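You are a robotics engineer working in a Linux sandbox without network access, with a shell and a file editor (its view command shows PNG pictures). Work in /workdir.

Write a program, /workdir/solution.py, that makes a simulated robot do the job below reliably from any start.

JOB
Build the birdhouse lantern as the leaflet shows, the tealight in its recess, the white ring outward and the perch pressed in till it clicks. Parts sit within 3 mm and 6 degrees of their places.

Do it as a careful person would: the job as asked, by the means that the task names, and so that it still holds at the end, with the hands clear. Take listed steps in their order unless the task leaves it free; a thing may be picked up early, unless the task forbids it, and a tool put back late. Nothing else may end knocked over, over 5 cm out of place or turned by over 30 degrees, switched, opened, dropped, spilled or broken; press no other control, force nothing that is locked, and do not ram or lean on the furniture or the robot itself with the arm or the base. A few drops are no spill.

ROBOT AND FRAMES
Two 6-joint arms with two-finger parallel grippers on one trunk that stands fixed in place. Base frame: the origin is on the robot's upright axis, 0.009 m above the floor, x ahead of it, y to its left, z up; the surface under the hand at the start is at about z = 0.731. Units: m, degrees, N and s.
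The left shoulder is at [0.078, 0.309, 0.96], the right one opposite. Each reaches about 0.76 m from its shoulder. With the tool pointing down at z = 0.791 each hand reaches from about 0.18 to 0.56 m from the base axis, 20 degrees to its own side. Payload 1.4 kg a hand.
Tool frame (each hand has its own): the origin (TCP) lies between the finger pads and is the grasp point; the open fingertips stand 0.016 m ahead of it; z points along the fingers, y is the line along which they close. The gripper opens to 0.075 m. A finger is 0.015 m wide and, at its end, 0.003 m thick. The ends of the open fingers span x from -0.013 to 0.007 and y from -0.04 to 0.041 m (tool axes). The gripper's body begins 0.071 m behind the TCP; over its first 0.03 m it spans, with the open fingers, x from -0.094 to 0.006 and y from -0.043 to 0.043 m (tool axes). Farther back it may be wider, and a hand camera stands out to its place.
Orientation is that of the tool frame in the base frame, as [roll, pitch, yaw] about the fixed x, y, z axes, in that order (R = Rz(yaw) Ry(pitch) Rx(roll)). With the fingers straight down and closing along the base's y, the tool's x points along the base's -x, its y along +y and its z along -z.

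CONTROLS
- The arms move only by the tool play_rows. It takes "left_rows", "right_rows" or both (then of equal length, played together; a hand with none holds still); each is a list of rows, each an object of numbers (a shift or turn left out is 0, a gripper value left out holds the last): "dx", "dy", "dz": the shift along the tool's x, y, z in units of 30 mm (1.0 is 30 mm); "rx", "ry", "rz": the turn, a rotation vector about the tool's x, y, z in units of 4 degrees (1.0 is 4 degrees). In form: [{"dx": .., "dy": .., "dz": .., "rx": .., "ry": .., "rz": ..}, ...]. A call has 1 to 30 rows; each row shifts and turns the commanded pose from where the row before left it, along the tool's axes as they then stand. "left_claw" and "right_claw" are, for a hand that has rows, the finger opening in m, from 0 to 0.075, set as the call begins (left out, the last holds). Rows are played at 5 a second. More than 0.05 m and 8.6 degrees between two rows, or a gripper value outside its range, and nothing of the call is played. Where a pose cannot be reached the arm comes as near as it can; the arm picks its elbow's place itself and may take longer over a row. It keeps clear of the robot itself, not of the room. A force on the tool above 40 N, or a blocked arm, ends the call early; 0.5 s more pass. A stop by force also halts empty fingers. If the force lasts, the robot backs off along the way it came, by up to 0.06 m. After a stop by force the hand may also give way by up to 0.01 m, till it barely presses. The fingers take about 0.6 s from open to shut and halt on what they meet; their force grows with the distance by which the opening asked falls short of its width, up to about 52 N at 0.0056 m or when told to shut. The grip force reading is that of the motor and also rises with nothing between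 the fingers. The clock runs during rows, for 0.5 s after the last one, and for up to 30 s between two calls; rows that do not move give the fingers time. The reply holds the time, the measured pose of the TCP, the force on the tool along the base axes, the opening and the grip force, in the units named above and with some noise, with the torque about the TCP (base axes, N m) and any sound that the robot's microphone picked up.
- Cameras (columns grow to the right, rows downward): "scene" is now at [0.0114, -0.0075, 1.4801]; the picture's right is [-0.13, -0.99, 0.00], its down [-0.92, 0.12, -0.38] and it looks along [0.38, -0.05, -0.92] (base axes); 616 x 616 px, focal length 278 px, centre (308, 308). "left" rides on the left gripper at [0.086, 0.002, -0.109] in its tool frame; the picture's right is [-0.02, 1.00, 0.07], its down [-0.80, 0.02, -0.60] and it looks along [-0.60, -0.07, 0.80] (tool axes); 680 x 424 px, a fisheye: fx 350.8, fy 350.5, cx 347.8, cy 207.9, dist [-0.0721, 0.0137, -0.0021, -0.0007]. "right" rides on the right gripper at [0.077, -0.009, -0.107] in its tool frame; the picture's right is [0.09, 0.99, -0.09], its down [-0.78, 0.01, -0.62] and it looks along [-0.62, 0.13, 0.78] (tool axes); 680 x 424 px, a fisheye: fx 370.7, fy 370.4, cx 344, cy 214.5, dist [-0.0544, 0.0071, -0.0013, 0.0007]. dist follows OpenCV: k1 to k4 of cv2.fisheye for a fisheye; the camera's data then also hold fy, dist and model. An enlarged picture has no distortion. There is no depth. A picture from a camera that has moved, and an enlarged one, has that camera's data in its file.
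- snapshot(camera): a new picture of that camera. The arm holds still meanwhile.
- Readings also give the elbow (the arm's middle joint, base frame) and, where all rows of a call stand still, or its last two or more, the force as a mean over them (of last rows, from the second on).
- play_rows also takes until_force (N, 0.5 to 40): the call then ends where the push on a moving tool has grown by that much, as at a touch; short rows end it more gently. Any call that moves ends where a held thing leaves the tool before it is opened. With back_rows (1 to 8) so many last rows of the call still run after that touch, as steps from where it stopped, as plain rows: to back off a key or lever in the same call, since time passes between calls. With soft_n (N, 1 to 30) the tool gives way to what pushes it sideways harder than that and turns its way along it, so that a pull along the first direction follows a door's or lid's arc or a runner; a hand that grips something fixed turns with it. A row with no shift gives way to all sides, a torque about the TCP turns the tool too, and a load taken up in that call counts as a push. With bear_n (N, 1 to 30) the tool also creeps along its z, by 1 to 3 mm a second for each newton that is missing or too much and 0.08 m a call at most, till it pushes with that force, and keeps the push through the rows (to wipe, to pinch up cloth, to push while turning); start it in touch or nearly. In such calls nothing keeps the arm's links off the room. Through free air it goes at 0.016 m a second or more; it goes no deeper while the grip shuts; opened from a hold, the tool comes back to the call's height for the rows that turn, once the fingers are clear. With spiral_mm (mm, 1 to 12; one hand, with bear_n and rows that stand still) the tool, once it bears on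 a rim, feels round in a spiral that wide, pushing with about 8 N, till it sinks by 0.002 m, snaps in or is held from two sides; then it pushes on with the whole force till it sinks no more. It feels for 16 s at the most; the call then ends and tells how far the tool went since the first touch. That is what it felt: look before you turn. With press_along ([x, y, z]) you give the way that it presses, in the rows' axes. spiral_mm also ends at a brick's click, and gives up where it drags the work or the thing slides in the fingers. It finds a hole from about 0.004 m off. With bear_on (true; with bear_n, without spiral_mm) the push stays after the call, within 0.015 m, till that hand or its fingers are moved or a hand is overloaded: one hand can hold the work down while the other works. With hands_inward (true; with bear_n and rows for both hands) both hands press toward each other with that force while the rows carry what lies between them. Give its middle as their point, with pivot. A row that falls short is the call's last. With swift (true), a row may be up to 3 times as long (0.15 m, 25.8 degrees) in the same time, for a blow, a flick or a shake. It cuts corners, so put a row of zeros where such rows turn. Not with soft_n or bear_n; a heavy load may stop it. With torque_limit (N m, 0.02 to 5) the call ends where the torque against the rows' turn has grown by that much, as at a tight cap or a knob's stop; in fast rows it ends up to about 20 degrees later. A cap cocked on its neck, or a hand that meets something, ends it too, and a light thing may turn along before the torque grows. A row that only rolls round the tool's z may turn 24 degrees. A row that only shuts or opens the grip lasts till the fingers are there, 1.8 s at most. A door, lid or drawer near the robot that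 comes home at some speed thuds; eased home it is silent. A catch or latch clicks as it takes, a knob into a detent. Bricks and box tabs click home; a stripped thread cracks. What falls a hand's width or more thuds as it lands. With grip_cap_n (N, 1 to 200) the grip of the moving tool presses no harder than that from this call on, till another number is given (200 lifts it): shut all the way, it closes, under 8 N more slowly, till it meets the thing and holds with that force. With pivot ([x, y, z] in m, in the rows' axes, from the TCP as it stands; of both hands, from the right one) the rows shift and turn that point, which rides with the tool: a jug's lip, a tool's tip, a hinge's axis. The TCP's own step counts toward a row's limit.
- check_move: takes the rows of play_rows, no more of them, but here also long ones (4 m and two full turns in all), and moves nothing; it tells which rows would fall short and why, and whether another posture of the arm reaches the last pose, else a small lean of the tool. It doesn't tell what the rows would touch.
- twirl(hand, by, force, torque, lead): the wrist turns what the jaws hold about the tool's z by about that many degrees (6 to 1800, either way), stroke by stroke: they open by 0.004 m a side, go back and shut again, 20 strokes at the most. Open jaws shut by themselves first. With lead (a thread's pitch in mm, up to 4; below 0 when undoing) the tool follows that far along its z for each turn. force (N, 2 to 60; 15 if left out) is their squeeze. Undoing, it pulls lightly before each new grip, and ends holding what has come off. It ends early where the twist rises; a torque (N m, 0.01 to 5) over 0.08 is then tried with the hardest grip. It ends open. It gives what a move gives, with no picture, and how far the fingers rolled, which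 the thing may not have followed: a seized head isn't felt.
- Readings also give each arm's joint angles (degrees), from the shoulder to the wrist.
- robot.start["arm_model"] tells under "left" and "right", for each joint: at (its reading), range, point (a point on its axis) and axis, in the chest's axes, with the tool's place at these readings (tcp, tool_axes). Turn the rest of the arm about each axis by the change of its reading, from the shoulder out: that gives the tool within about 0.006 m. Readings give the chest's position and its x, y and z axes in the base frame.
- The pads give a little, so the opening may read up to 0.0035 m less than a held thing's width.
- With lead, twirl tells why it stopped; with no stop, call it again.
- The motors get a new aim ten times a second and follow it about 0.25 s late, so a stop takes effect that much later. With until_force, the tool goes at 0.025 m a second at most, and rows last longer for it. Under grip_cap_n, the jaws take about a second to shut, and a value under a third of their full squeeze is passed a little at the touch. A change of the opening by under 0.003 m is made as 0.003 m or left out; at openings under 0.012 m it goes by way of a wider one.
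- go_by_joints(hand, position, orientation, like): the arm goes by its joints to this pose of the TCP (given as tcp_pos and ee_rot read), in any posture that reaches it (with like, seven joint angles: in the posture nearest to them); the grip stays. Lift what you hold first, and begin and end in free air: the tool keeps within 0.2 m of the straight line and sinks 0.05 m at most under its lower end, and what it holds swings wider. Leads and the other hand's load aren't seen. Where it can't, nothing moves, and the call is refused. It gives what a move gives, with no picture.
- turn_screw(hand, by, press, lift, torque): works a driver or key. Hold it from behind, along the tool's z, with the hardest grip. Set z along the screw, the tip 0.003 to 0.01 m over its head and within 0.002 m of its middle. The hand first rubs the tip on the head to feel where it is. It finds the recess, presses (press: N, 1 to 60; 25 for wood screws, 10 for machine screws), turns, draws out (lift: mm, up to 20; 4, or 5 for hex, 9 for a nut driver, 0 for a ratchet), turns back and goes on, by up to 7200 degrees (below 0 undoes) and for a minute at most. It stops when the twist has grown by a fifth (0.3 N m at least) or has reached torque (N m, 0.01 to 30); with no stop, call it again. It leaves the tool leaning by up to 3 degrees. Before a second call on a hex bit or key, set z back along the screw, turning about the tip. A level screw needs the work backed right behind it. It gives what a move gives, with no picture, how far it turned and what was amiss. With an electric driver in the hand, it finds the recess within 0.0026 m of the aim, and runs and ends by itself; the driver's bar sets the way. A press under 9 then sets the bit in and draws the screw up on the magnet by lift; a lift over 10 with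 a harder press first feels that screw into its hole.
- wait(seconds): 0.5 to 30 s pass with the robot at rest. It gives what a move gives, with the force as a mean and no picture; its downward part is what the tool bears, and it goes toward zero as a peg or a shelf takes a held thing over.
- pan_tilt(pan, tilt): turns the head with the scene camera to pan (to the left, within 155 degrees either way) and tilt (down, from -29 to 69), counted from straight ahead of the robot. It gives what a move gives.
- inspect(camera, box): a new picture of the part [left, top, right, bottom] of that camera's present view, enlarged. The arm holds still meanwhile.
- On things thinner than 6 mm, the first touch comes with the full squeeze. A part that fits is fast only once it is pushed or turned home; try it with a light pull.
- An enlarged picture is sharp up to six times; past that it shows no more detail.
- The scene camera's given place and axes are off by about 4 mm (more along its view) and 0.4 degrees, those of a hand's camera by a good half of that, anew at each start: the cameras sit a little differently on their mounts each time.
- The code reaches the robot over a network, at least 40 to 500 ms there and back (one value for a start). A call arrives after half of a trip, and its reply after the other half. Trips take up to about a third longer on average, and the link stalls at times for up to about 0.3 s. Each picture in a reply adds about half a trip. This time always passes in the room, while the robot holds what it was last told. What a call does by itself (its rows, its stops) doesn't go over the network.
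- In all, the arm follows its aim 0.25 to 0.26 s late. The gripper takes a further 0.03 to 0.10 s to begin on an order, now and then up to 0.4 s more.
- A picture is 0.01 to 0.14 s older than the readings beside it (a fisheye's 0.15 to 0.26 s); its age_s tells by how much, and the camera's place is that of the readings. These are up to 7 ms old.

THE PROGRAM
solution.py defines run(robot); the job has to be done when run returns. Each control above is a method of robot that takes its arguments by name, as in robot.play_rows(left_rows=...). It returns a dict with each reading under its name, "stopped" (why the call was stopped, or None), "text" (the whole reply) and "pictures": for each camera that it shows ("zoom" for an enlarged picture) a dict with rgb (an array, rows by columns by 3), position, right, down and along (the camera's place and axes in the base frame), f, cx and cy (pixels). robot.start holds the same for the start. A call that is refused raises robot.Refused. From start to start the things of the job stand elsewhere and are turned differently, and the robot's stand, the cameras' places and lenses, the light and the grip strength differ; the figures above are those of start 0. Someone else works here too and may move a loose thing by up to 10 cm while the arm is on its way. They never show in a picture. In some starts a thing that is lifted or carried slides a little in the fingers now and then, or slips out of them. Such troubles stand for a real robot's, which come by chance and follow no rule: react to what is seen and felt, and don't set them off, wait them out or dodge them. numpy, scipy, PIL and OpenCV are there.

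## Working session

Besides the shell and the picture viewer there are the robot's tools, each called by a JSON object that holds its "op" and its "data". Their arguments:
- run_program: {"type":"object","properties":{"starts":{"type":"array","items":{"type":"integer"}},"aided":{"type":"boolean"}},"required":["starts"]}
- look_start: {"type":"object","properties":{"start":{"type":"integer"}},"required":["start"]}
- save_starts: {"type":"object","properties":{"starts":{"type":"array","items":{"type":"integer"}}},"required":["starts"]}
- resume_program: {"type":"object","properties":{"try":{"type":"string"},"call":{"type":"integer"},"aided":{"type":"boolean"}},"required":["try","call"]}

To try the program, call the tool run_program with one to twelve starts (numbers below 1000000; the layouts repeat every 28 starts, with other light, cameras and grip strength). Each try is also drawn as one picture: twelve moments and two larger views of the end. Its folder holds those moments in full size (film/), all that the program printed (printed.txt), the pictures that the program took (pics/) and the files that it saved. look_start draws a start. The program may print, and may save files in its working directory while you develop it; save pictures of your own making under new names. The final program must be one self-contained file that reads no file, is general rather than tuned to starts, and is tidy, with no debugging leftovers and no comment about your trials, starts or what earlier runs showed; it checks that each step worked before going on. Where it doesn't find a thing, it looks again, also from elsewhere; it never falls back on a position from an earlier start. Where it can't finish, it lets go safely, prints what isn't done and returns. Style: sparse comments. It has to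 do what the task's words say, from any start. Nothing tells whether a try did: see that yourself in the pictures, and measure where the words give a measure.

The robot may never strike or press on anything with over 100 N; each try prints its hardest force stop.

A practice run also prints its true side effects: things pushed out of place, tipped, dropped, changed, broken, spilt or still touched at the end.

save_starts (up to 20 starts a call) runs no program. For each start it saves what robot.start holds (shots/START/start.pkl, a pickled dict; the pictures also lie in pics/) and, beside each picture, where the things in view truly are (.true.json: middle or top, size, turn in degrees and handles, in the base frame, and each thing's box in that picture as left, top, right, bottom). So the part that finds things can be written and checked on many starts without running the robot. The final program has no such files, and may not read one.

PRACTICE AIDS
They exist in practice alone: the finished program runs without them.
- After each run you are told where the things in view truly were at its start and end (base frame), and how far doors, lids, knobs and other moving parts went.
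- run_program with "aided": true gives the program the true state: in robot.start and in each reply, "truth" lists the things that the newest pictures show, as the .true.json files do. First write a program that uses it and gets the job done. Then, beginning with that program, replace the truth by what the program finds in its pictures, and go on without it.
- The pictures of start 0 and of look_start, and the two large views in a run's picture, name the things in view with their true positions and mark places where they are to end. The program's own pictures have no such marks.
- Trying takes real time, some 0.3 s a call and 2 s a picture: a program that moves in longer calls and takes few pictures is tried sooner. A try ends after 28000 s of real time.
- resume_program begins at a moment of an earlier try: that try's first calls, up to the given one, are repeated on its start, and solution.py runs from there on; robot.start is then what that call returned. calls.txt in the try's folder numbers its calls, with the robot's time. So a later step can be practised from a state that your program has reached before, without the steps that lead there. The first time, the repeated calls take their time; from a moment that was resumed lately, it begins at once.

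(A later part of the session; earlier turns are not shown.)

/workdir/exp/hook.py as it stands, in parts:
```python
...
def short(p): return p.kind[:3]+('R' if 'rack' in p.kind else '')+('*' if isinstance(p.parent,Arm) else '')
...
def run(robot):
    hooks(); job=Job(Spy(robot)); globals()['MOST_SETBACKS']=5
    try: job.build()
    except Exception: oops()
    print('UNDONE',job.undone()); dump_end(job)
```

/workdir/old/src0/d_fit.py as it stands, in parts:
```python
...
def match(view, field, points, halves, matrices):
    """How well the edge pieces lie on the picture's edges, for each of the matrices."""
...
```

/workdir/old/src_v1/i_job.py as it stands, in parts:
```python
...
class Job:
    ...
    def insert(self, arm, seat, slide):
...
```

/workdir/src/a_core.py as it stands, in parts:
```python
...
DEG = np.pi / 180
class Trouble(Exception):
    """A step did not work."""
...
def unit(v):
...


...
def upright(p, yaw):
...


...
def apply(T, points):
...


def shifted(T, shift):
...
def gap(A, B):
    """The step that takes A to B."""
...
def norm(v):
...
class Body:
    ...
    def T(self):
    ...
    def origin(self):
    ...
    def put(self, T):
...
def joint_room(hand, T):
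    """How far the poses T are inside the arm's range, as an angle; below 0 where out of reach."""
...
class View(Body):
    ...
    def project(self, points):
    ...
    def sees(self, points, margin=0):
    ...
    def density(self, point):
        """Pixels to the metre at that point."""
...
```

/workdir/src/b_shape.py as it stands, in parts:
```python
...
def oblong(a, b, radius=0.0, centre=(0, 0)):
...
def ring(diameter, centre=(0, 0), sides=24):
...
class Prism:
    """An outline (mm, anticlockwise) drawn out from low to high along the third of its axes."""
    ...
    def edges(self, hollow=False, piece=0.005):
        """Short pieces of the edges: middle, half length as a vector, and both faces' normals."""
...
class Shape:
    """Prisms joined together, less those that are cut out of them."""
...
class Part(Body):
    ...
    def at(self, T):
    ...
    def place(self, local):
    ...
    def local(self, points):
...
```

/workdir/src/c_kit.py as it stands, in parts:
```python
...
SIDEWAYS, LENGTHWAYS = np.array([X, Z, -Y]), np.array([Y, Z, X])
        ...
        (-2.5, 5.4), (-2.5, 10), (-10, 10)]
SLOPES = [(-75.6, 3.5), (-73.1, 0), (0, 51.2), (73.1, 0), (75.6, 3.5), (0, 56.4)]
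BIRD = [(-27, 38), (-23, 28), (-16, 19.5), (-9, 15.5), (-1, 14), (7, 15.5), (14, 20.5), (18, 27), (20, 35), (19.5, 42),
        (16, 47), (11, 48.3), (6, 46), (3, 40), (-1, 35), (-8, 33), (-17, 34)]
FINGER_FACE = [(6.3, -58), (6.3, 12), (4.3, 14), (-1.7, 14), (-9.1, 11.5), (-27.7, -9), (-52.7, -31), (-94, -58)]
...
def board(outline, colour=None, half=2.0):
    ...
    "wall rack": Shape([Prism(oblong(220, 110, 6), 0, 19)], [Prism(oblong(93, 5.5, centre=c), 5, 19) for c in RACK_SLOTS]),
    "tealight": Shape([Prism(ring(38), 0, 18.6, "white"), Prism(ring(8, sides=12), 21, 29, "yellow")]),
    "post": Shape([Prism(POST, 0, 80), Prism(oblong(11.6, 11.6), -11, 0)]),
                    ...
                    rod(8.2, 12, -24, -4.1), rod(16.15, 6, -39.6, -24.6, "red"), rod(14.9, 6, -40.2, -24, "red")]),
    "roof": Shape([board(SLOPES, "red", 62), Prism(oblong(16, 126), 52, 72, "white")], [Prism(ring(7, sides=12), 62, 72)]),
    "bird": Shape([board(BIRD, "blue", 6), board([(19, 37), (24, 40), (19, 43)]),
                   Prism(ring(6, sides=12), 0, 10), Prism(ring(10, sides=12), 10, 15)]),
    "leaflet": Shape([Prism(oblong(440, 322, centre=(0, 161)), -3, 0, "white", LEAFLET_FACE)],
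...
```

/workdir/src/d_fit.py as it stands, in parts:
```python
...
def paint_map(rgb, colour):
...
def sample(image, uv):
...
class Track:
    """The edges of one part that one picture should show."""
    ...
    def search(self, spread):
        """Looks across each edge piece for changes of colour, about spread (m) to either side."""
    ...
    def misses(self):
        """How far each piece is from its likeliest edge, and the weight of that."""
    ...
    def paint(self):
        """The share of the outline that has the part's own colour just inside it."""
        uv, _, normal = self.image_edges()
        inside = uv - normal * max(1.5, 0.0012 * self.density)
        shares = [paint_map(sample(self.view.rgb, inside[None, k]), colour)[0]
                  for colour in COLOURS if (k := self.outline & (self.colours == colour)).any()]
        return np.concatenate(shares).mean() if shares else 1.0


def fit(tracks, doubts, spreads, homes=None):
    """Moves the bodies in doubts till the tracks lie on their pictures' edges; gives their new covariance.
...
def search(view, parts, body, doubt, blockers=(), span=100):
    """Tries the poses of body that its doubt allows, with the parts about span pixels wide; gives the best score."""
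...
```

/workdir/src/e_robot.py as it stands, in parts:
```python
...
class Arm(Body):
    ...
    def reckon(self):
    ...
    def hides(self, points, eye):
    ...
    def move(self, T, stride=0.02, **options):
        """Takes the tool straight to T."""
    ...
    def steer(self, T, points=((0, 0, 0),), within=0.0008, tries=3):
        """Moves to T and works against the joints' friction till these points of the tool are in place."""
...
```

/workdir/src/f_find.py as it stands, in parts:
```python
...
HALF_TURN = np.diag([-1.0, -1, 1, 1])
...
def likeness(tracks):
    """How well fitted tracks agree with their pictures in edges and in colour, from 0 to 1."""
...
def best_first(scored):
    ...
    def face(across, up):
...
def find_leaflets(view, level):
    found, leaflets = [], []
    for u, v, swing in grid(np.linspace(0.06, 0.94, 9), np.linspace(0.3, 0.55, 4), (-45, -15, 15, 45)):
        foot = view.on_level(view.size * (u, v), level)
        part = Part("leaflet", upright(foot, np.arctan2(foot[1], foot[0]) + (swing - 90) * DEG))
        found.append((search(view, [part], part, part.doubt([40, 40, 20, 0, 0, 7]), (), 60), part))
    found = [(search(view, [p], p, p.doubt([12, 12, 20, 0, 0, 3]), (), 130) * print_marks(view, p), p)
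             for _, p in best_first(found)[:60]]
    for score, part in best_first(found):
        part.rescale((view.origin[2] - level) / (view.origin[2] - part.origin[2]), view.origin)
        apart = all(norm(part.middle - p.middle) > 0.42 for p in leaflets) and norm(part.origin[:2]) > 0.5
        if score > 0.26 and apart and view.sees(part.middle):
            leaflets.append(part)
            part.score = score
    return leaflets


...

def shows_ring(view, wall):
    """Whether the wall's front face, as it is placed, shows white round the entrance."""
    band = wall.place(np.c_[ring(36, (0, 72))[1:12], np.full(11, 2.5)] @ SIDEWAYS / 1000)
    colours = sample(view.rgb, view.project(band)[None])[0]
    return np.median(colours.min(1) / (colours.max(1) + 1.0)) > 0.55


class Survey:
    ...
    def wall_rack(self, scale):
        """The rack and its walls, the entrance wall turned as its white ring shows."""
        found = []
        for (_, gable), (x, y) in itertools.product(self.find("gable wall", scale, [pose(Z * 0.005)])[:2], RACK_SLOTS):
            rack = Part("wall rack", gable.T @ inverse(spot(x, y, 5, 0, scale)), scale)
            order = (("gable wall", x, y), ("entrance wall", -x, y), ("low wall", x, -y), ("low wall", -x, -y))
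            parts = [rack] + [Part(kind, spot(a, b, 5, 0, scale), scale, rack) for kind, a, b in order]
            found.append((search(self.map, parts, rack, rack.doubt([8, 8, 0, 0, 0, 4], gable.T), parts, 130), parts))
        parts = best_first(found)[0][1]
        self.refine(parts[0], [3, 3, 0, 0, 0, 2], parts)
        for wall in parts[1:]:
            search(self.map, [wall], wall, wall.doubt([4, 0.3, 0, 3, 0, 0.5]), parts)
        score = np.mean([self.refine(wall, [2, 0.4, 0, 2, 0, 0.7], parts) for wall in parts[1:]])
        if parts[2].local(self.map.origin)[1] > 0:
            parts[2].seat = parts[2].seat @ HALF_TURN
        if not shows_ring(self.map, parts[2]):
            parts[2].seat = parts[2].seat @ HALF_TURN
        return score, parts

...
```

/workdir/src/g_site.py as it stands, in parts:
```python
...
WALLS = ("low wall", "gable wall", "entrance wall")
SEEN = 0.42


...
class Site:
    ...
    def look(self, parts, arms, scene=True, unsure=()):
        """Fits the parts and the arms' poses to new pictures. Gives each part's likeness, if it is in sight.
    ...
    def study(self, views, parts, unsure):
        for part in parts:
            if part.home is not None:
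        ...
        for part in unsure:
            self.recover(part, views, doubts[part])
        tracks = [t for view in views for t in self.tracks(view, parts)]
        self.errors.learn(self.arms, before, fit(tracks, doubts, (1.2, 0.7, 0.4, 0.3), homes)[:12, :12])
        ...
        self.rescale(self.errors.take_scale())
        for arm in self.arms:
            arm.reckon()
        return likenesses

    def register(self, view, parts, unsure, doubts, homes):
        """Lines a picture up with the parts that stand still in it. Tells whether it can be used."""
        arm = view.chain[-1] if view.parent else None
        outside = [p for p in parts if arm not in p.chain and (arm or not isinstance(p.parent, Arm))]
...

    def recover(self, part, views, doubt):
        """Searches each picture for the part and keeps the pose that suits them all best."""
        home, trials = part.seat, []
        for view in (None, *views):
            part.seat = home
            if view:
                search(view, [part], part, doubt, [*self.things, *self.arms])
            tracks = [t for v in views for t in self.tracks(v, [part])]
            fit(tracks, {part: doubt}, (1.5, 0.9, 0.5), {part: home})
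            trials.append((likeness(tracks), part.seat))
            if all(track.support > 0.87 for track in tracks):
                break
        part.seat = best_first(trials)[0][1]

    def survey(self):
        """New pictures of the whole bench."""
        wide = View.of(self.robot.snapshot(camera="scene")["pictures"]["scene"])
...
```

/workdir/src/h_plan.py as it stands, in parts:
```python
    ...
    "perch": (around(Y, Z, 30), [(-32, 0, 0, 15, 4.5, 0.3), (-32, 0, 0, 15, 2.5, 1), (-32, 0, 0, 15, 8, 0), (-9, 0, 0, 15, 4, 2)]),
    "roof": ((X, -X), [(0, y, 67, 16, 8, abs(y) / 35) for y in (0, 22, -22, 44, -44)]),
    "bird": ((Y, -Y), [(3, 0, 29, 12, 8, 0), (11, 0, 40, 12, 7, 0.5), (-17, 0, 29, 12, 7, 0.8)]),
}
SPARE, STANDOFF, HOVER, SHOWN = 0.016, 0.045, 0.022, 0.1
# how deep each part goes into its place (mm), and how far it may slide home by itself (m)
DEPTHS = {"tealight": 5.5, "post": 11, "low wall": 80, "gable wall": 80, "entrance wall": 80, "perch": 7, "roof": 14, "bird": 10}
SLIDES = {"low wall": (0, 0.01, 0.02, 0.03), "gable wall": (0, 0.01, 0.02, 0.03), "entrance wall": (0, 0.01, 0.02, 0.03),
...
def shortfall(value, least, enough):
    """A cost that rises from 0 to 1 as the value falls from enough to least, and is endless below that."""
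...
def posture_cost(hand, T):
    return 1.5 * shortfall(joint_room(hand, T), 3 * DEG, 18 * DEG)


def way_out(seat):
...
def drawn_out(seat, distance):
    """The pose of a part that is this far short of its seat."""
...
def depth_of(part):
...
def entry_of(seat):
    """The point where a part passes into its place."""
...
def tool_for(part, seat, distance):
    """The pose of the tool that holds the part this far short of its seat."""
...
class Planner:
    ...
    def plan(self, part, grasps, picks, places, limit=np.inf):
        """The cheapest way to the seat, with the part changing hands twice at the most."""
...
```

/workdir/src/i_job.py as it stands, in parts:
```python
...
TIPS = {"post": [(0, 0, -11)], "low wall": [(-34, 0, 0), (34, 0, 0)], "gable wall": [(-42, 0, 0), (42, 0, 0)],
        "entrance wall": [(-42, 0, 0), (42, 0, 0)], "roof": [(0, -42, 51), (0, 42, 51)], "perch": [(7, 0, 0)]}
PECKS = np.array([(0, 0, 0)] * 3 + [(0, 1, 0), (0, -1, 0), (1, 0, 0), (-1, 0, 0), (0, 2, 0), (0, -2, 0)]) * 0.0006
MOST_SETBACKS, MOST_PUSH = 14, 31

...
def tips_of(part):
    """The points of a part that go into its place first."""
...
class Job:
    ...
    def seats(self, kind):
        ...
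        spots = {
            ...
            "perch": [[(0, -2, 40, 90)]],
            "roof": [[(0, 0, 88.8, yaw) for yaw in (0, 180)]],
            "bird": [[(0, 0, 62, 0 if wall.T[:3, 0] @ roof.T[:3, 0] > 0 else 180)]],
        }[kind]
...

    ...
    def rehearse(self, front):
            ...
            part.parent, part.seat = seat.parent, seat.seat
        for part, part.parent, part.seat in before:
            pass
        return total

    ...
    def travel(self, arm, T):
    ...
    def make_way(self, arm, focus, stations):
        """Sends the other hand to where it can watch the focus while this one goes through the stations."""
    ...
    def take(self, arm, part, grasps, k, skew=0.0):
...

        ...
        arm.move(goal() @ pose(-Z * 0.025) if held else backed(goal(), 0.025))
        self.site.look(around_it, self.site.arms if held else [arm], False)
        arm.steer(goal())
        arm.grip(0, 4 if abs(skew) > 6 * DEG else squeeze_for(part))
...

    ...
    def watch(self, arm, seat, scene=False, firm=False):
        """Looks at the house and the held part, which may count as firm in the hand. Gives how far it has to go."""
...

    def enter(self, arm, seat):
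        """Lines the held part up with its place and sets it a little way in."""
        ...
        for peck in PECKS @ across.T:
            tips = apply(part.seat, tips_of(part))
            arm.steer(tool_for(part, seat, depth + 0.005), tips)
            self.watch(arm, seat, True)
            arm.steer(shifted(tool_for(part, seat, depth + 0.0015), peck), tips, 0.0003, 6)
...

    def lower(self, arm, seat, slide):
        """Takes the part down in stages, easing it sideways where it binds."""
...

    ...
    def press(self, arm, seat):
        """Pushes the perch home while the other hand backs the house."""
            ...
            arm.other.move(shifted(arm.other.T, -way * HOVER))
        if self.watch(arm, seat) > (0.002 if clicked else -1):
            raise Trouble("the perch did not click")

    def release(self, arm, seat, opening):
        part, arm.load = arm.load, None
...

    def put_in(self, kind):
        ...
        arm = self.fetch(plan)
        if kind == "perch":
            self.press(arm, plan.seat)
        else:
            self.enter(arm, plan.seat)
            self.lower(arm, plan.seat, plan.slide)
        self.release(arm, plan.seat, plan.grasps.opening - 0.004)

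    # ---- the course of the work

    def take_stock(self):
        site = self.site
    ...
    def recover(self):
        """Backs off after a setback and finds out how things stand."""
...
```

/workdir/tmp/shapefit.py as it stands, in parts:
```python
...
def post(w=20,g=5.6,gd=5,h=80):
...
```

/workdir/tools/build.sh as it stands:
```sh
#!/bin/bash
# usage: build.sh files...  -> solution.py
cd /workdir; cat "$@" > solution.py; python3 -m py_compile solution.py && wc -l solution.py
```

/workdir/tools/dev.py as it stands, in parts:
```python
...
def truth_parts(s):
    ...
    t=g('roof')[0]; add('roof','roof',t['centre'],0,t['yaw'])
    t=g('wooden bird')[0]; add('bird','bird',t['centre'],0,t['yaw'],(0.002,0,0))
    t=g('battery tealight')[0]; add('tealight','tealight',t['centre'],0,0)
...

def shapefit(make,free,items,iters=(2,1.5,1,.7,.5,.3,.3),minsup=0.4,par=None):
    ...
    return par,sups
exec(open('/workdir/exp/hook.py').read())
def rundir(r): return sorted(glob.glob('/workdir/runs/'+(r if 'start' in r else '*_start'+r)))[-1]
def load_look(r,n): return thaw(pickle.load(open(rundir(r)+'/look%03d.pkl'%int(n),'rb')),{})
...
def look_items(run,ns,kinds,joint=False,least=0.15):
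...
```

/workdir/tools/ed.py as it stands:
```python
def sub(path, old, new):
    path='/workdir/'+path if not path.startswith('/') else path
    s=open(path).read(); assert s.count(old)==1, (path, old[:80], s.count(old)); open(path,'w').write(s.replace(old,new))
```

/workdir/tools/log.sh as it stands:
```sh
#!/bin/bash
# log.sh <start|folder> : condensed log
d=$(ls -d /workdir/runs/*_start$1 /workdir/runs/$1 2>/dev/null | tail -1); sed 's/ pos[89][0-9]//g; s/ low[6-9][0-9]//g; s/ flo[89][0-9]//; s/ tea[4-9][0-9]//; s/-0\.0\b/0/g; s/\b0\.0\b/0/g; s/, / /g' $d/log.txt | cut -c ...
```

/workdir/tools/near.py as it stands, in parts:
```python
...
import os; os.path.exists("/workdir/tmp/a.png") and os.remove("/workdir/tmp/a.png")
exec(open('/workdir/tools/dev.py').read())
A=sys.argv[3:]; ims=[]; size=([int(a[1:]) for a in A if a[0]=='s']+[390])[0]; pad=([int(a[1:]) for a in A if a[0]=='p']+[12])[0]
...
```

View /workdir/tmp/a.png

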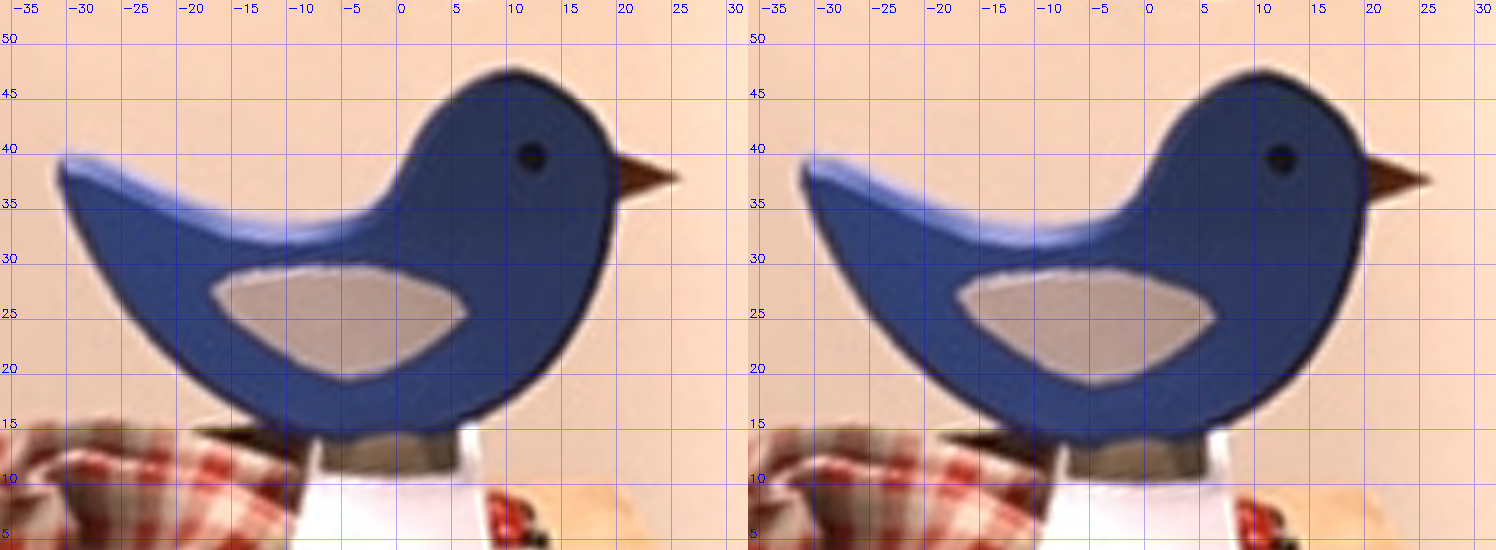

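```bash
cd /workdir && python - <<'EOF'
import sys; sys.path.insert(0,'tools')
from ed import sub
sub('src/c_kit.py','''BIRD = [(-27, 38), (-23, 28), (-16, 19.5), (-9, 15.5), (-1, 14), (7, 15.5), (14, 20.5), (18, 27), (20, 35), (19.5, 42),
        (16, 47), (11, 48.3), (6, 46), (3, 40), (-1, 35), (-8, 33), (-17, 34)]''','''BIRD = [(-30.1, 39.6), (-28, 34.3), (-24.5, 27.8), (-19.5, 21.6), (-14, 17.3), (-9, 15.1), (-2.5, 14.2), (4, 14.9), (9, 16.9),
        (14, 20.6), (17.8, 25.8), (20, 32.3), (20.8, 38.3), (19.5, 42.8), (16, 46.3), (11.3, 48), (7, 46.8), (3.6, 43.3),
        (1, 38.6), (-1.5, 35.1), (-5, 33.3), (-10, 32.9), (-16, 33.9), (-22, 36.3), (-27, 39)]
WING = [(-16.3, 28), (-13, 24), (-7.5, 20.7), (-3.5, 19.7), (1.5, 21.6), (7.2, 25.8), (5, 28.2), (-1.5, 30.2), (-13, 29.3)]''')
sub('src/c_kit.py','''    "bird": Shape([board(BIRD, "blue", 6), board([(19, 37), (24, 40), (19, 43)]),
                   Prism(ring(6, sides=12), 0, 10), Prism(ring(10, sides=12), 10, 15)]),''','''    "bird": Shape([board(BIRD, "blue", 6), board(WING, None, 6.35), board([(20, 36), (26.3, 38.2), (20, 40.6)]),
                   Prism(ring(6, sides=12), 0, 10), Prism(ring(12.4, sides=12), 10, 16)]),''')
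sub('tools/dev.py',"t['yaw'],(0.002,0,0))","t['yaw'],(0.0047,0,0))")
EOF
cat > tmp/c.py <<'EOF'
exec(open('/workdir/tools/dev.py').read())
def make(dx=0,dz=0,h=6,peg=6,pl=0,col=12.4,cz=10,bk=2,hd=7,rw=16,rl=126,rt=72,rb=52,sl=62,ex=75.6,ez=3.5,ix=73.1,iz=51.2,oz=56.4):
    o=np.array([dx,dz])
    return {"bird": Shape([board(BIRD+o, "blue", h), board(WING+o, None, h+.35), board([(20, 36), (26.3, 38.2), (20, 40.6)]+o,None,bk),
                   Prism(ring(peg, sides=12), pl, 10), Prism(ring(col, sides=12), 10, 16)]),
     "roof": Shape([board([(-ex, ez), (-ix, 0), (0, iz), (ix, 0), (ex, ez), (0, oz)], "red", sl), Prism(oblong(rw, rl), rb, rt, "white")], [Prism(ring(hd, sides=12), 62, rt)])}
it=look_items('034_start19',range(24,36),['bird'],least=0.05)
shapefit(make,'dx dz h peg pl col bk',it)
it=look_items('034_start19',range(16,36),['roof'],least=0.1)
shapefit(make,'hd rw rl rt rb sl ez ix iz oz',it)
EOF
python tmp/c.py;  python tools/near.py 034_start19 roo 16:l 18:l 20:lr 22:r 23:lr 27:l s390 p10 cyan 2>&1 | tail -3
```

```text
dx=-0.07(0.13) dz=-1.10(0.14) h=6.41(0.03) peg=5.85(0.23) pl=-1.10(0.27) col=12.89(0.27) bk=2.57(0.12) [0.98 0.99 0.98 0.94 0.96 0.95 0.96 0.93 0.94 0.9  0.97 0.96 0.94 0.94 0.95 0.95 0.95 0.98 0.94 0.99 1.   1.  ]
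hd=6.96(0.12) rw=15.98(0.03) rl=125.35(0.10) rt=73.96(0.09) rb=53.62(0.09) sl=61.57(0.03) ez=5.63(0.07) ix=75.64(0.05) iz=52.94(0.10) oz=58.63(0.09) [0.96 1.   1.   0.99 0.99 0.95 0.98 0.99 0.96 0.97 0.95 0.97 0.96 0.99 0.99 0.96 1.   0.99 0.99 1.   0.99 0.99 0.99 0.99 1.   0.99 0.99 0.99 1.   1.   0.99 1.   0.99 0.99 0.99 0.99 0.99 1.  ]
```

View /workdir/tmp/a.png

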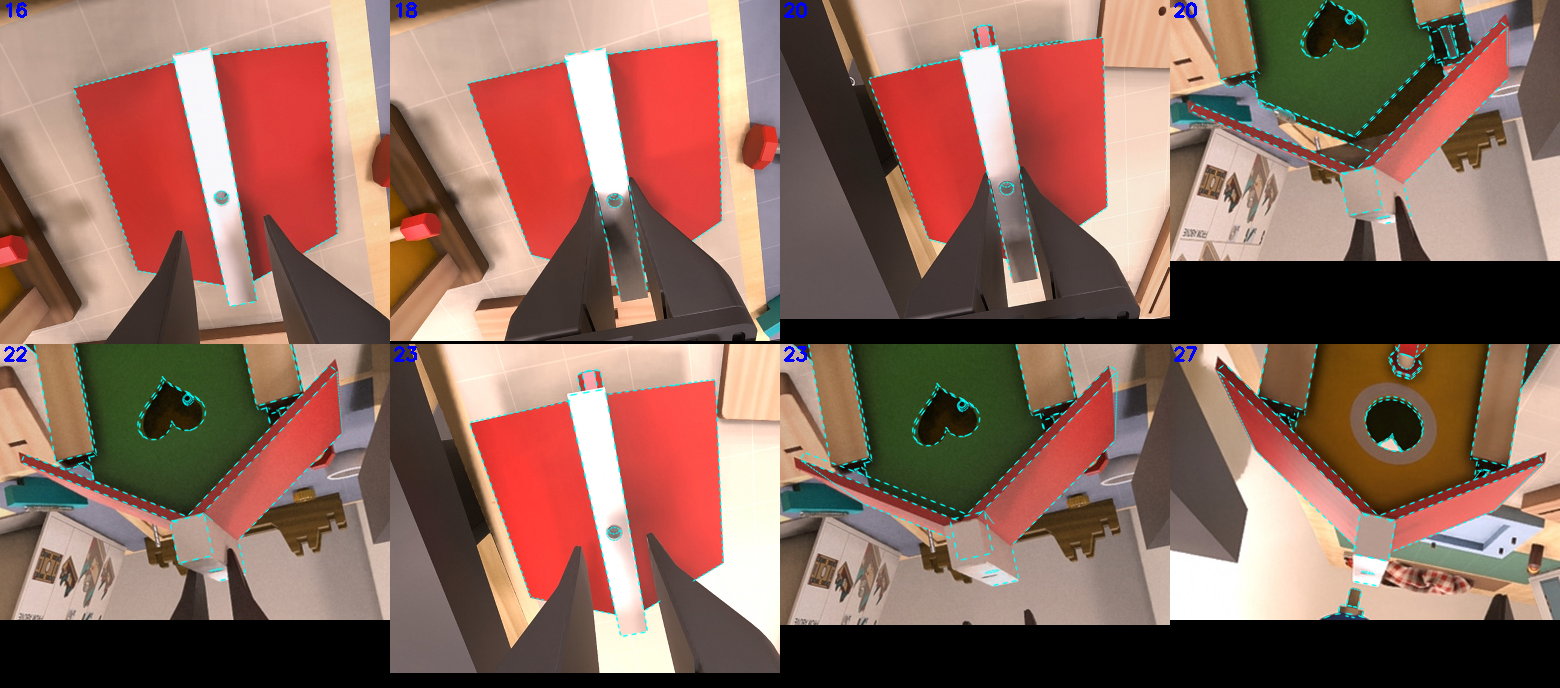

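```bash
cd /workdir && python - <<'EOF'
import sys; sys.path.insert(0,'tools')
from ed import sub
sub('src/c_kit.py','SLOPES = [(-75.6, 3.5), (-73.1, 0), (0, 51.2), (73.1, 0), (75.6, 3.5), (0, 56.4)]','SLOPES = [(-75.8, 5.6), (-75.8, 0), (0, 53.1), (75.8, 0), (75.8, 5.6), (0, 58.8)]')
sub('src/c_kit.py','''    "roof": Shape([board(SLOPES, "red", 62), Prism(oblong(16, 126), 52, 72, "white")], [Prism(ring(7, sides=12), 62, 72)]),
    "bird": Shape([board(BIRD, "blue", 6), board(WING, None, 6.35), board([(20, 36), (26.3, 38.2), (20, 40.6)]),
                   Prism(ring(6, sides=12), 0, 10), Prism(ring(12.4, sides=12), 10, 16)]),''','''    "roof": Shape([board(SLOPES, "red", 61.8), Prism(oblong(16, 125.8), 53.8, 74.2, "white")],
                  [Prism(ring(7, sides=12), 62, 74.2)]),
    "bird": Shape([board(BIRD, "blue", 6.3), board(WING, None, 6.6), board([(20, 36), (26.3, 38.2), (20, 40.6)], None, 2.5),
                   Prism(ring(6, sides=12), 0, 11), Prism(ring(13, sides=12), 11, 16)]),''')
sub('src/i_job.py','(0, 0, 88.8, yaw)','(0, 0, 86.9, yaw)')
sub('src/i_job.py','(0, 0, 62, 0 if','(0, 0, 63.2, 0 if')
sub('src/i_job.py','[(0, -42, 51), (0, 42, 51)]','[(0, -42, 53), (0, 42, 53)]')
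sub('src/h_plan.py','(0, y, 67, 16, 8,','(0, y, 69, 16, 8,')
sub('src/h_plan.py','"bird": 10}','"bird": 11}')
sub('src/h_plan.py','[(3, 0, 29, 12, 8, 0), (11, 0, 40, 12, 7, 0.5), (-17, 0, 29, 12, 7, 0.8)]','[(3, 0, 29, 13, 8, 0), (11, 0, 40, 13, 7, 0.5), (-19, 0, 29, 13, 7, 0.8)]')
EOF
tools/log.sh 023_start19 | head -14;  python tools/near.py 023_start19 tea 1:slr 2:lr 3:lr 4:lr 7:lr s390 p8 2>&1 | tail -3
```

```text
[('flo' [0.27 0.038 0.74]) ('roo' [0.26 0.235 0.74]) ('walR' [0.51 -0.18 0.74])] 0.9761077938710989
[-2.8 0.9 -1.6 | -0.3 0 -0.2]
[0.1 -0.2 -2.5 | -0.2 0.1 -0.1]
PLAN c17 t47 cpu23 tealight 0.2 left [[0 0 12.0]] pitch 0 0 skew 0 slide 0.003 [0. 0.]
 L1 c23 sl l[-4.4 6.0 -1.1 | -0.2 0.8 0.1] r[-1.4 5.2 -0.6 | 0 0 0.2] tea[0.8 -0.1 -1.0 | 0 0 -0.1]
  grip c28 36.3 mm 8.4 N
  grip c30 36.3 mm 8.2 N
 L2 c31 l tea*64 tea*[0.6 0.2 0.8 | 0 -0.9 0]
 L3 c35 slr tea*56 l[3.8 -0.4 3.4 | 1.3 -1.2 -3.2] r[2.3 1.5 6.1 | 2.7 0.5 -1.4] flo[0 0.2 1.6 | 0 0 0.1] tea*[0.6 0.1 -1.1 | -0.3 0.2 0]
   miss [[-4.7 1.53 23.98]] [ 1.3 -1.4 -3. ] [-0.6  0.9  0.6]
 L4 c39 slr tea*54 tea*[0.1 0 -0.4 | 0 -0.1 0]
   miss [[-0.09 -0.07 4.69]] [ 0.2 -0.3 -0.3] [-0.7  0.3  1. ]
 L5 c48 lr tea*53 tea*[0 0.1 -0.1 | 0.1 -0.1 0]
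   miss [[-0.9 0.35 -3.07]] [-0.1  0.1  0.3] [0.1 0.3 1.1]
```

View /workdir/tmp/a.png

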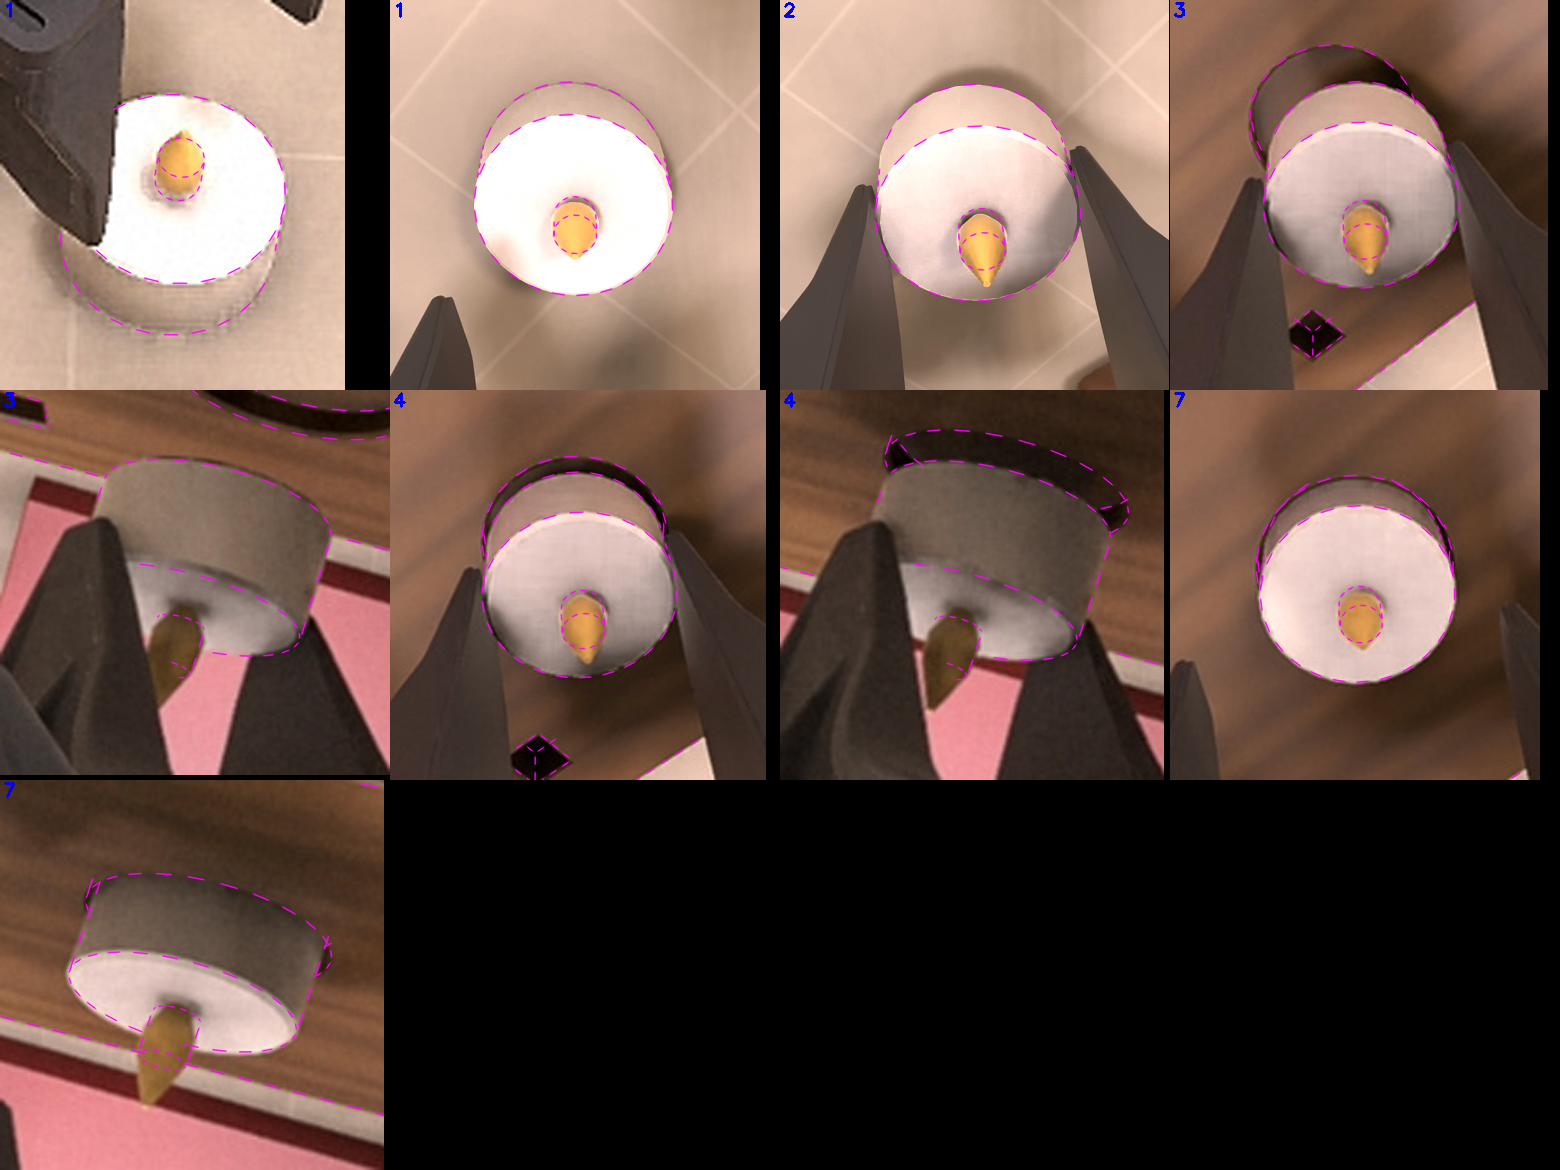

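```bash
cd /workdir && python - <<'EOF'
import sys; sys.path.insert(0,'tools')
from ed import sub
sub('src/d_fit.py','''        shares = [paint_map(sample(self.view.rgb, inside[None, k]), colour)[0]
''','''        shares = [np.maximum(paint_map(sample(self.view.rgb, inside[None, k]), colour)[0], 0.6 * (colour == "white"))
''')
sub('src/c_kit.py','Prism(ring(8, sides=12), 21, 29, "yellow")]),','''Prism(ring(8, sides=12), 21, 29, "yellow"),
                       Prism(ring(2.5, sides=6), 33, 36)]),''')
sub('src/f_find.py','''            leaflets.append(part)
            part.score = score
''','''            leaflets.append(part)
''')
sub('src/f_find.py','''def shows_ring(view, wall):
    """Whether the wall's front face, as it is placed, shows white round the entrance."""
    band = wall.place(np.c_[ring(36, (0, 72))[1:12], np.full(11, 2.5)] @ SIDEWAYS / 1000)
    colours = sample(view.rgb, view.project(band)[None])[0]
    return np.median(colours.min(1) / (colours.max(1) + 1.0)) > 0.55
''','''def face_ring(wall, views, blockers):
    """Turns the entrance wall round if the pictures show its white ring on the other face."""
    votes = 0.0
    for view in views:
        facing = -unit(wall.local(view.origin) - Z * 0.072)[1]
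        band, paint = (wall.place(np.c_[ring(size, (0, 72)), np.full(24, 2.6 * np.sign(facing))] @ SIDEWAYS / 1000)
                       for size in (35, 52))
        shown = view.sees(band) & view.sees(paint) & ~np.any([b.hides(band, view.origin) for b in blockers], 0)
        band, paint = (sample(view.rgb, view.project(points)[None]) for points in (band, paint))
        shown &= paint_map(paint, "yellow")[0] > 0.5
        pale = band[0].min(1) / (band[0].max(1) + 1.0) - paint[0].min(1) / (paint[0].max(1) + 1.0)
        votes += (np.where(pale > 0.2, 1, -1) * shown).sum() * facing * (abs(facing) * view.density(wall.middle) > 300)
    if votes < -0.5:
        wall.seat = wall.seat @ HALF_TURN


def face_grooves(post, views, blockers):
    """Turns a post by quarters till the notches in its top are where the pictures show them."""
    turns, scores = [post.at(post.T @ upright(0 * Z, k * np.pi / 2)) for k in range(4)], np.array([0.8, 0, 0, 0])
    for (k, option), view in itertools.product(enumerate(turns), views):
        track = Track(view, option, [option, *(b for b in blockers if b is not post)])
        if len(track.edges) and track.density > 3000:
            track.search(0.0004)
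            track.misses()
            notch = (abs(track.edges[:, 0, :2]).min(1) < 0.003) & (track.edges[:, 0, 2] > 0.0799)
            scores[k] += (track.hits[notch] - 0.6).sum()
    post.put(turns[scores.argmax()].T)
    return scores
''')
sub('src/f_find.py','''        if parts[2].local(self.map.origin)[1] > 0:
            parts[2].seat = parts[2].seat @ HALF_TURN
        if not shows_ring(self.map, parts[2]):
            parts[2].seat = parts[2].seat @ HALF_TURN
        return score, parts''','''        face_ring(parts[2], self.tiles, parts)
        return score, parts''')
EOF
cat > tmp/c.py <<'EOF'
exec(open('/workdir/tools/dev.py').read())
for n in range(8,70):
    job,(views,parts,unsure)=load_look('023_start19',n); s=job.site
    ps=[p for p in parts if p.kind=='post' and (job.floor not in p.chain or p in unsure)]
    if ps and n<24:
        s.study(views,parts,unsure); print(n,[int(v.density(ps[0].middle)) for v in views],*[short(p)+str(face_grooves(p,views,[*s.things,*s.arms]).round(1)) for p in ps])
EOF
python tmp/c.py; cat tmp/surv.py
```

```text
8 [1826, 2691] pos[0.8 0.  0.  0. ] pos[0.8 0.  0.  0. ] pos[0.8 0.  0.  0. ] pos[0.8 0.  0.  0. ]
9 [6612] pos*[ 4.8  1.8 -1.1  1.1]
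10 [2095, 3376, 1925] pos*[ 4.8  0.8 -2.   1.2]
11 [2071, 3204, 1940] pos*[ 4.8  1.  -2.   1.1]
12 [3128, 1949] pos*[ 4.3  0.  -2.5  1. ]
13 [3034, 1952] pos*[ 4.8  0.5 -2.4  1.2]
14 [2885, 1948] pos[0.8 0.  0.  0. ]
15 [1844, 2338] pos[0.8 0.  0.  0. ] pos[0.8 0.  0.  0. ] pos[0.8 0.  0.  0. ]
16 [6560] pos*[ 4.8  1.5 -1.2  1.3]
17 [2093, 3205, 2197] pos*[ 4.6  0.9 -1.8  1.1]
18 [2052, 2931, 2196] pos*[0.8 0.  0.  0. ]
19 [2844, 2212] pos*[0.8 0.  0.  0. ]
20 [2049, 2931, 2201] pos*[0.8 0.  0.  0. ]
21 [2765, 2209] pos*[0.8 0.  0.  0. ]
22 [2641, 2230] pos*[0.8 0.  0.  0. ]
23 [2745, 2187] pos[0.8 0.  0.  0. ]
exec(open('/workdir/tools/dev.py').read())
ims=[]
for f in sys.argv[1:]:
    t=time.time(); S,L,P,sc,s=load_survey(f); w=S.wide; ps=S.kit(); bad=[]
    for p in ps:
        q=min((q for q in P.values() if q.kind==p.kind),key=lambda q:norm(q.origin-p.origin)); g=gap(q.T,p.T); a=wrap(g[5]/DEG,{**SYMMETRY,'wall rack':180,'post rack':360}.get(p.kind,360))
        if norm(g[:3])>.02 or abs(a)>8: bad.append('%s %.0f/%.0f'%(p.kind,norm(g[:3])*1000,a))
    print(s,'%.3f'%(ps[0].scale/sc),*['%s %.2f'%(k[:4],v) for k,v in S.scores.items()],np.round([l.score for l in L],2),np.round([norm(l.origin[:2]) for l in L],2),'%.0fs'%(time.time()-t),bad,flush=True)
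    pickle.dump((ps,L,z0),open(f'tmp/kit{s%28}.pkl','wb')) if 0 else None
    ims.append(overlay(w,ps+L,zoom=1)[60:430])
mont(ims,'tmp/a.png',3)
```

```bash
cd /workdir && python - <<'EOF'
import sys; sys.path.insert(0,'tools')
from ed import sub
sub('src/f_find.py','''    """Turns the entrance wall round if the pictures show its white ring on the other face."""''','''    """Turns the entrance wall round if the pictures show its white ring on the other face. Tells whether it did."""''')
sub('src/f_find.py','''        wall.seat = wall.seat @ HALF_TURN

''','''        wall.seat = wall.seat @ HALF_TURN
    return votes < -0.5

''')
sub('src/f_find.py','''show them."""
    turns,''','''show them. Tells whether it did."""
    turns,''')
sub('src/f_find.py','''    return scores
''','''    return scores.argmax() > 0
''')
sub('src/g_site.py','''        for arm in self.arms:
            arm.reckon()
        return likenesses
''','''        for arm in self.arms:
            arm.reckon()
        for part in parts:
            if part.kind in FACINGS and part.home is None and FACINGS[part.kind](part, views, [*self.things, *self.arms]):
                raise Trouble(f"the {part.kind} faces another way")
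        return likenesses
''')
sub('src/g_site.py','SEEN = 0.42\n','FACINGS = {"post": face_grooves, "entrance wall": face_ring}\nSEEN = 0.42\n')
sub('src/g_site.py','''        home, trials = part.seat, []
        for view in (None, *views):
            part.seat = home
            if view:
                search(view, [part], part, doubt, [*self.things, *self.arms])
            tracks = [t for v in views for t in self.tracks(v, [part])]
            fit(tracks, {part: doubt}, (1.5, 0.9, 0.5), {part: home})
            trials.append((likeness(tracks), part.seat))
            if all(track.support > 0.87 for track in tracks):
                break
        part.seat = best_first(trials)[0][1]
''','''        home, trials = part.seat, []
        for factor, view in [(1, None), *itertools.product((1, 12), views)]:
            if factor > 1 and best_first(trials)[0][0] > 0.66:
                break
            part.seat = home
            if view:
                search(view, [part], part, doubt * factor, [*self.things, *self.arms], 100 if factor == 1 else 70)
            tracks = [t for v in views for t in self.tracks(v, [part])]
            fit(tracks, {part: doubt * factor}, (1.5, 0.9, 0.5), {part: home})
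            trials.append((likeness(tracks) - 0.1 * (factor > 1), part.seat))
            if all(track.support > 0.87 for track in tracks):
                break
        part.seat = best_first(trials)[0][1]
''')
sub('src/g_site.py','''            self.recover(part, views, doubts[part])
''','''            self.seek(part, views, doubts[part])
            homes[part] = part.seat
''')
sub('src/g_site.py','def recover(self, part, views, doubt):','def seek(self, part, views, doubt):')
sub('src/h_plan.py','''    return 1.5 * shortfall(joint_room(hand, T), 3 * DEG, 18 * DEG)''','''    room = joint_room(hand, T)
    return 1.5 * shortfall(room, 3 * DEG, 20 * DEG) + 3 * shortfall(room, 3 * DEG, 10 * DEG)''')
sub('src/i_job.py','''        self.site.look(around_it, self.site.arms if held else [arm], False)
''','''        self.site.look([part], self.site.arms if held else [arm], False)
''')
sub('src/i_job.py','''        for part, part.parent, part.seat in before:
            pass
''','''        for part, parent, seat in before:
            part.parent, part.seat = parent, seat
''')
s=open('src/i_job.py').read()
a=s.index('    def enter(self'); b=s.index('    def lower(')
s=s[:a]+'''    def peck(self, arm, seat, aside, firm=False):
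        """Lines the held part up with its place and sets it a little way in. Tells whether it went in."""
        part, depth, way = arm.load, depth_of(seat), way_out(seat)
        aside = (np.column_stack([np.cross(Z, way), Z, way]) if part.kind == "perch" else seat.T[:3, :3]) @ aside
        dip, tips = min(0.007, 0.8 * depth), apply(part.seat, tips_of(part))
        arm.steer(tool_for(part, seat, depth + 0.005), tips)
        self.watch(arm, seat, not firm, firm)
        arm.steer(shifted(tool_for(part, seat, depth + 0.0015), aside), tips, 0.0003, 6)
        arm.move(shifted(tool_for(part, seat, depth - dip), aside), 0.0012, until_force=7)
        return self.watch(arm, seat, firm=firm) < depth - 0.4 * dip

    def enter(self, arm, seat):
        part, depth = arm.load, depth_of(seat)
        self.make_way(arm, entry_of(seat), [tool_for(part, seat, height) for height in (0, depth + HOVER)])
        self.travel(arm, tool_for(part, seat, depth + HOVER))
        self.watch(arm, seat, True)
        if not any(self.peck(arm, seat, aside) for aside in PECKS):
            raise Trouble(f"the {part.kind} does not go in")

'''+s[b:]
a=s.index('        tips = apply(part.seat, tips_of(part))\n        arm.steer(tool_for(part, seat, depth + 0.005), tips)\n        self.watch(arm, seat, firm=True)'); b=s.index('        try:\n            clicked')
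s=s[:a]+'''        if not any(self.peck(arm, seat, 2.5 * aside, True) for aside in PECKS[1:]):
            raise Trouble("the perch does not go in")
'''+s[b:]
open('src/i_job.py','w').write(s)
sub('src/i_job.py','''        if self.watch(arm, seat) > (0.002 if clicked else -1):
            raise Trouble("the perch did not click")''','''        if not clicked:
            raise Trouble("the perch did not click")''')
sub('src/i_job.py','''        if kind == "perch":
            self.press(arm, plan.seat)
        else:
            self.enter(arm, plan.seat)
            self.lower(arm, plan.seat, plan.slide)
''','''        try:
            if kind == "perch":
                self.press(arm, plan.seat)
            else:
                self.enter(arm, plan.seat)
                self.lower(arm, plan.seat, plan.slide)
        except Trouble:
            self.draw_back(arm, plan.seat)
            raise
''')
sub('src/i_job.py','''    def release(self''','''    def draw_back(self, arm, seat):
        """Takes a held part that is at its place out of it again."""
        if arm.load:
            way, step = way_out(seat), gap(arm.load.T, drawn_out(seat, depth_of(seat) + HOVER))[:3]
            if step @ way > 0 and norm(np.cross(step, way)) < 0.02:
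                arm.move(shifted(arm.T, way * (step @ way)), 0.006)

    def release(self''')
sub('src/i_job.py','MOST_SETBACKS, MOST_PUSH = 14, 31','MOST_SETBACKS, MOST_PUSH = 25, 31')
sub('exp/hook.py',"globals()['MOST_SETBACKS']=5","globals()['MOST_SETBACKS']=7")
sub('tmp/surv.py',"np.round([l.score for l in L],2),np.round([norm(l.origin[:2]) for l in L],2),","len(L),")
EOF
grep -n "snap\|click" src/*.py; python tmp/surv.py runs/017_start{0,1,2,3,6,9} > tmp/s1.txt 2>&1 & python tmp/surv.py runs/017_start{10,11,15,18,20,26} > tmp/s2.txt 2>&1; wait; cat tmp/s1.txt tmp/s2.txt
```

```text
src/g_site.py:154:        wide = View.of(self.robot.snapshot(camera="scene")["pictures"]["scene"])
src/i_job.py:210:        """Lets both hands push harder and harder along the perch's line. Tells whether it clicked."""
src/i_job.py:220:            if "click" in reply["text"] or "snap" in reply["text"]:
src/i_job.py:238:            clicked = self.squeeze(arm, seat, back)
src/i_job.py:242:        if not clicked:
src/i_job.py:243:            raise Trouble("the perch did not click")
0 1.001 floo 0.99 roof 0.78 wall 0.80 post 0.76 bird 0.85 perc 0.93 teal 0.71 3 22s []
1 1.003 floo 0.98 roof 0.93 wall 0.88 post 0.75 bird 0.71 perc 0.85 teal 0.70 3 17s []
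2 0.984 floo 0.99 roof 0.86 wall 0.77 post 0.94 bird 0.84 perc 0.93 teal 0.70 3 21s []
3 0.998 floo 0.95 roof 0.92 wall 0.74 post 0.95 bird 0.73 perc 0.89 teal 0.74 3 16s ['post 4/90']
6 0.998 floo 0.97 roof 0.85 wall 0.80 post 0.85 bird 0.84 perc 0.85 teal 0.73 2 14s []
9 0.977 floo 0.98 roof 0.87 wall 0.71 post 0.79 bird 0.75 perc 0.94 teal 0.67 3 23s ['post 8/-90']
10 0.993 floo 0.99 roof 0.87 wall 0.82 post 0.74 bird 0.81 perc 0.94 teal 0.63 3 19s ['post 1/-91', 'post 2/-90']
11 0.977 floo 0.99 roof 0.89 wall 0.92 post 0.82 bird 0.72 perc 0.93 teal 0.74 3 17s []
15 0.992 floo 0.96 roof 0.88 wall 0.79 post 0.90 bird 0.67 perc 0.93 teal 0.73 2 24s ['post 3/-90']
18 0.992 floo 0.92 roof 0.83 wall 0.79 post 0.69 bird 0.72 perc 0.88 teal 0.74 2 20s []
20 0.986 floo 0.84 roof 0.85 wall 0.84 post 0.84 bird 0.67 perc 0.84 teal 0.73 3 18s []
26 0.993 floo 0.98 roof 0.88 wall 0.76 post 0.88 bird 0.98 perc 0.92 teal 0.71 3 17s []
```

```bash
cd /workdir && tools/build.sh src/*.py exp/hook.py && cat > tools/sum.sh <<'EOF'
#!/bin/bash
# sum.sh <start|folder>... : only plans, setbacks, stops
for s in "$@"; do d=$(ls -d /workdir/runs/*_start$s /workdir/runs/$s 2>/dev/null | tail -1); echo "== $(basename $d)"
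python3 - $d/log.txt <<'PY'
import sys,re
out=[];L=0;reach=0
for l in open(sys.argv[1]):
    l=l.rstrip()
    if m:=re.match(r' L(\d+)',l): L=int(m[1])
    elif m:=re.match(r'PLAN c(\d+) t\d+ cpu\d+ (...).*? ([\d.]+) (l|r)\w+ (\[\[.*\]\]) pitch (\S+) (\S+) skew (\S+) slide (\S+)',l):
        out.append('|L%d %s%s %s%s%s'%(L+1,m[2],m[3],m[4],'>'*m[5].count('], ['),' sk'+m[8] if m[8]!='0' else ''))
    elif 'out of reach :' in l:
        j=re.search(r'joint (\d)',l); t='J'+(j[1] if j else '?')
        if out[-1]!=t: out.append(t)
    elif l.startswith('  !'):
        t=re.sub(r'stopped in row \d+ \(\w+ hand\): the force on the tool changed by.*got','',l).strip()
        if len(t)>7: out.append(t[:90])
    elif l.startswith(('   miss','   press','  grip','  view','front')): pass
    else: out.append(('@L%d '%L if l.startswith(('Setback','TROUBLE')) else '')+l.strip()[:110])
print(' '.join(out))
PY
done
EOF
chmod +x tools/sum.sh
```

```text
1992 solution.py
```

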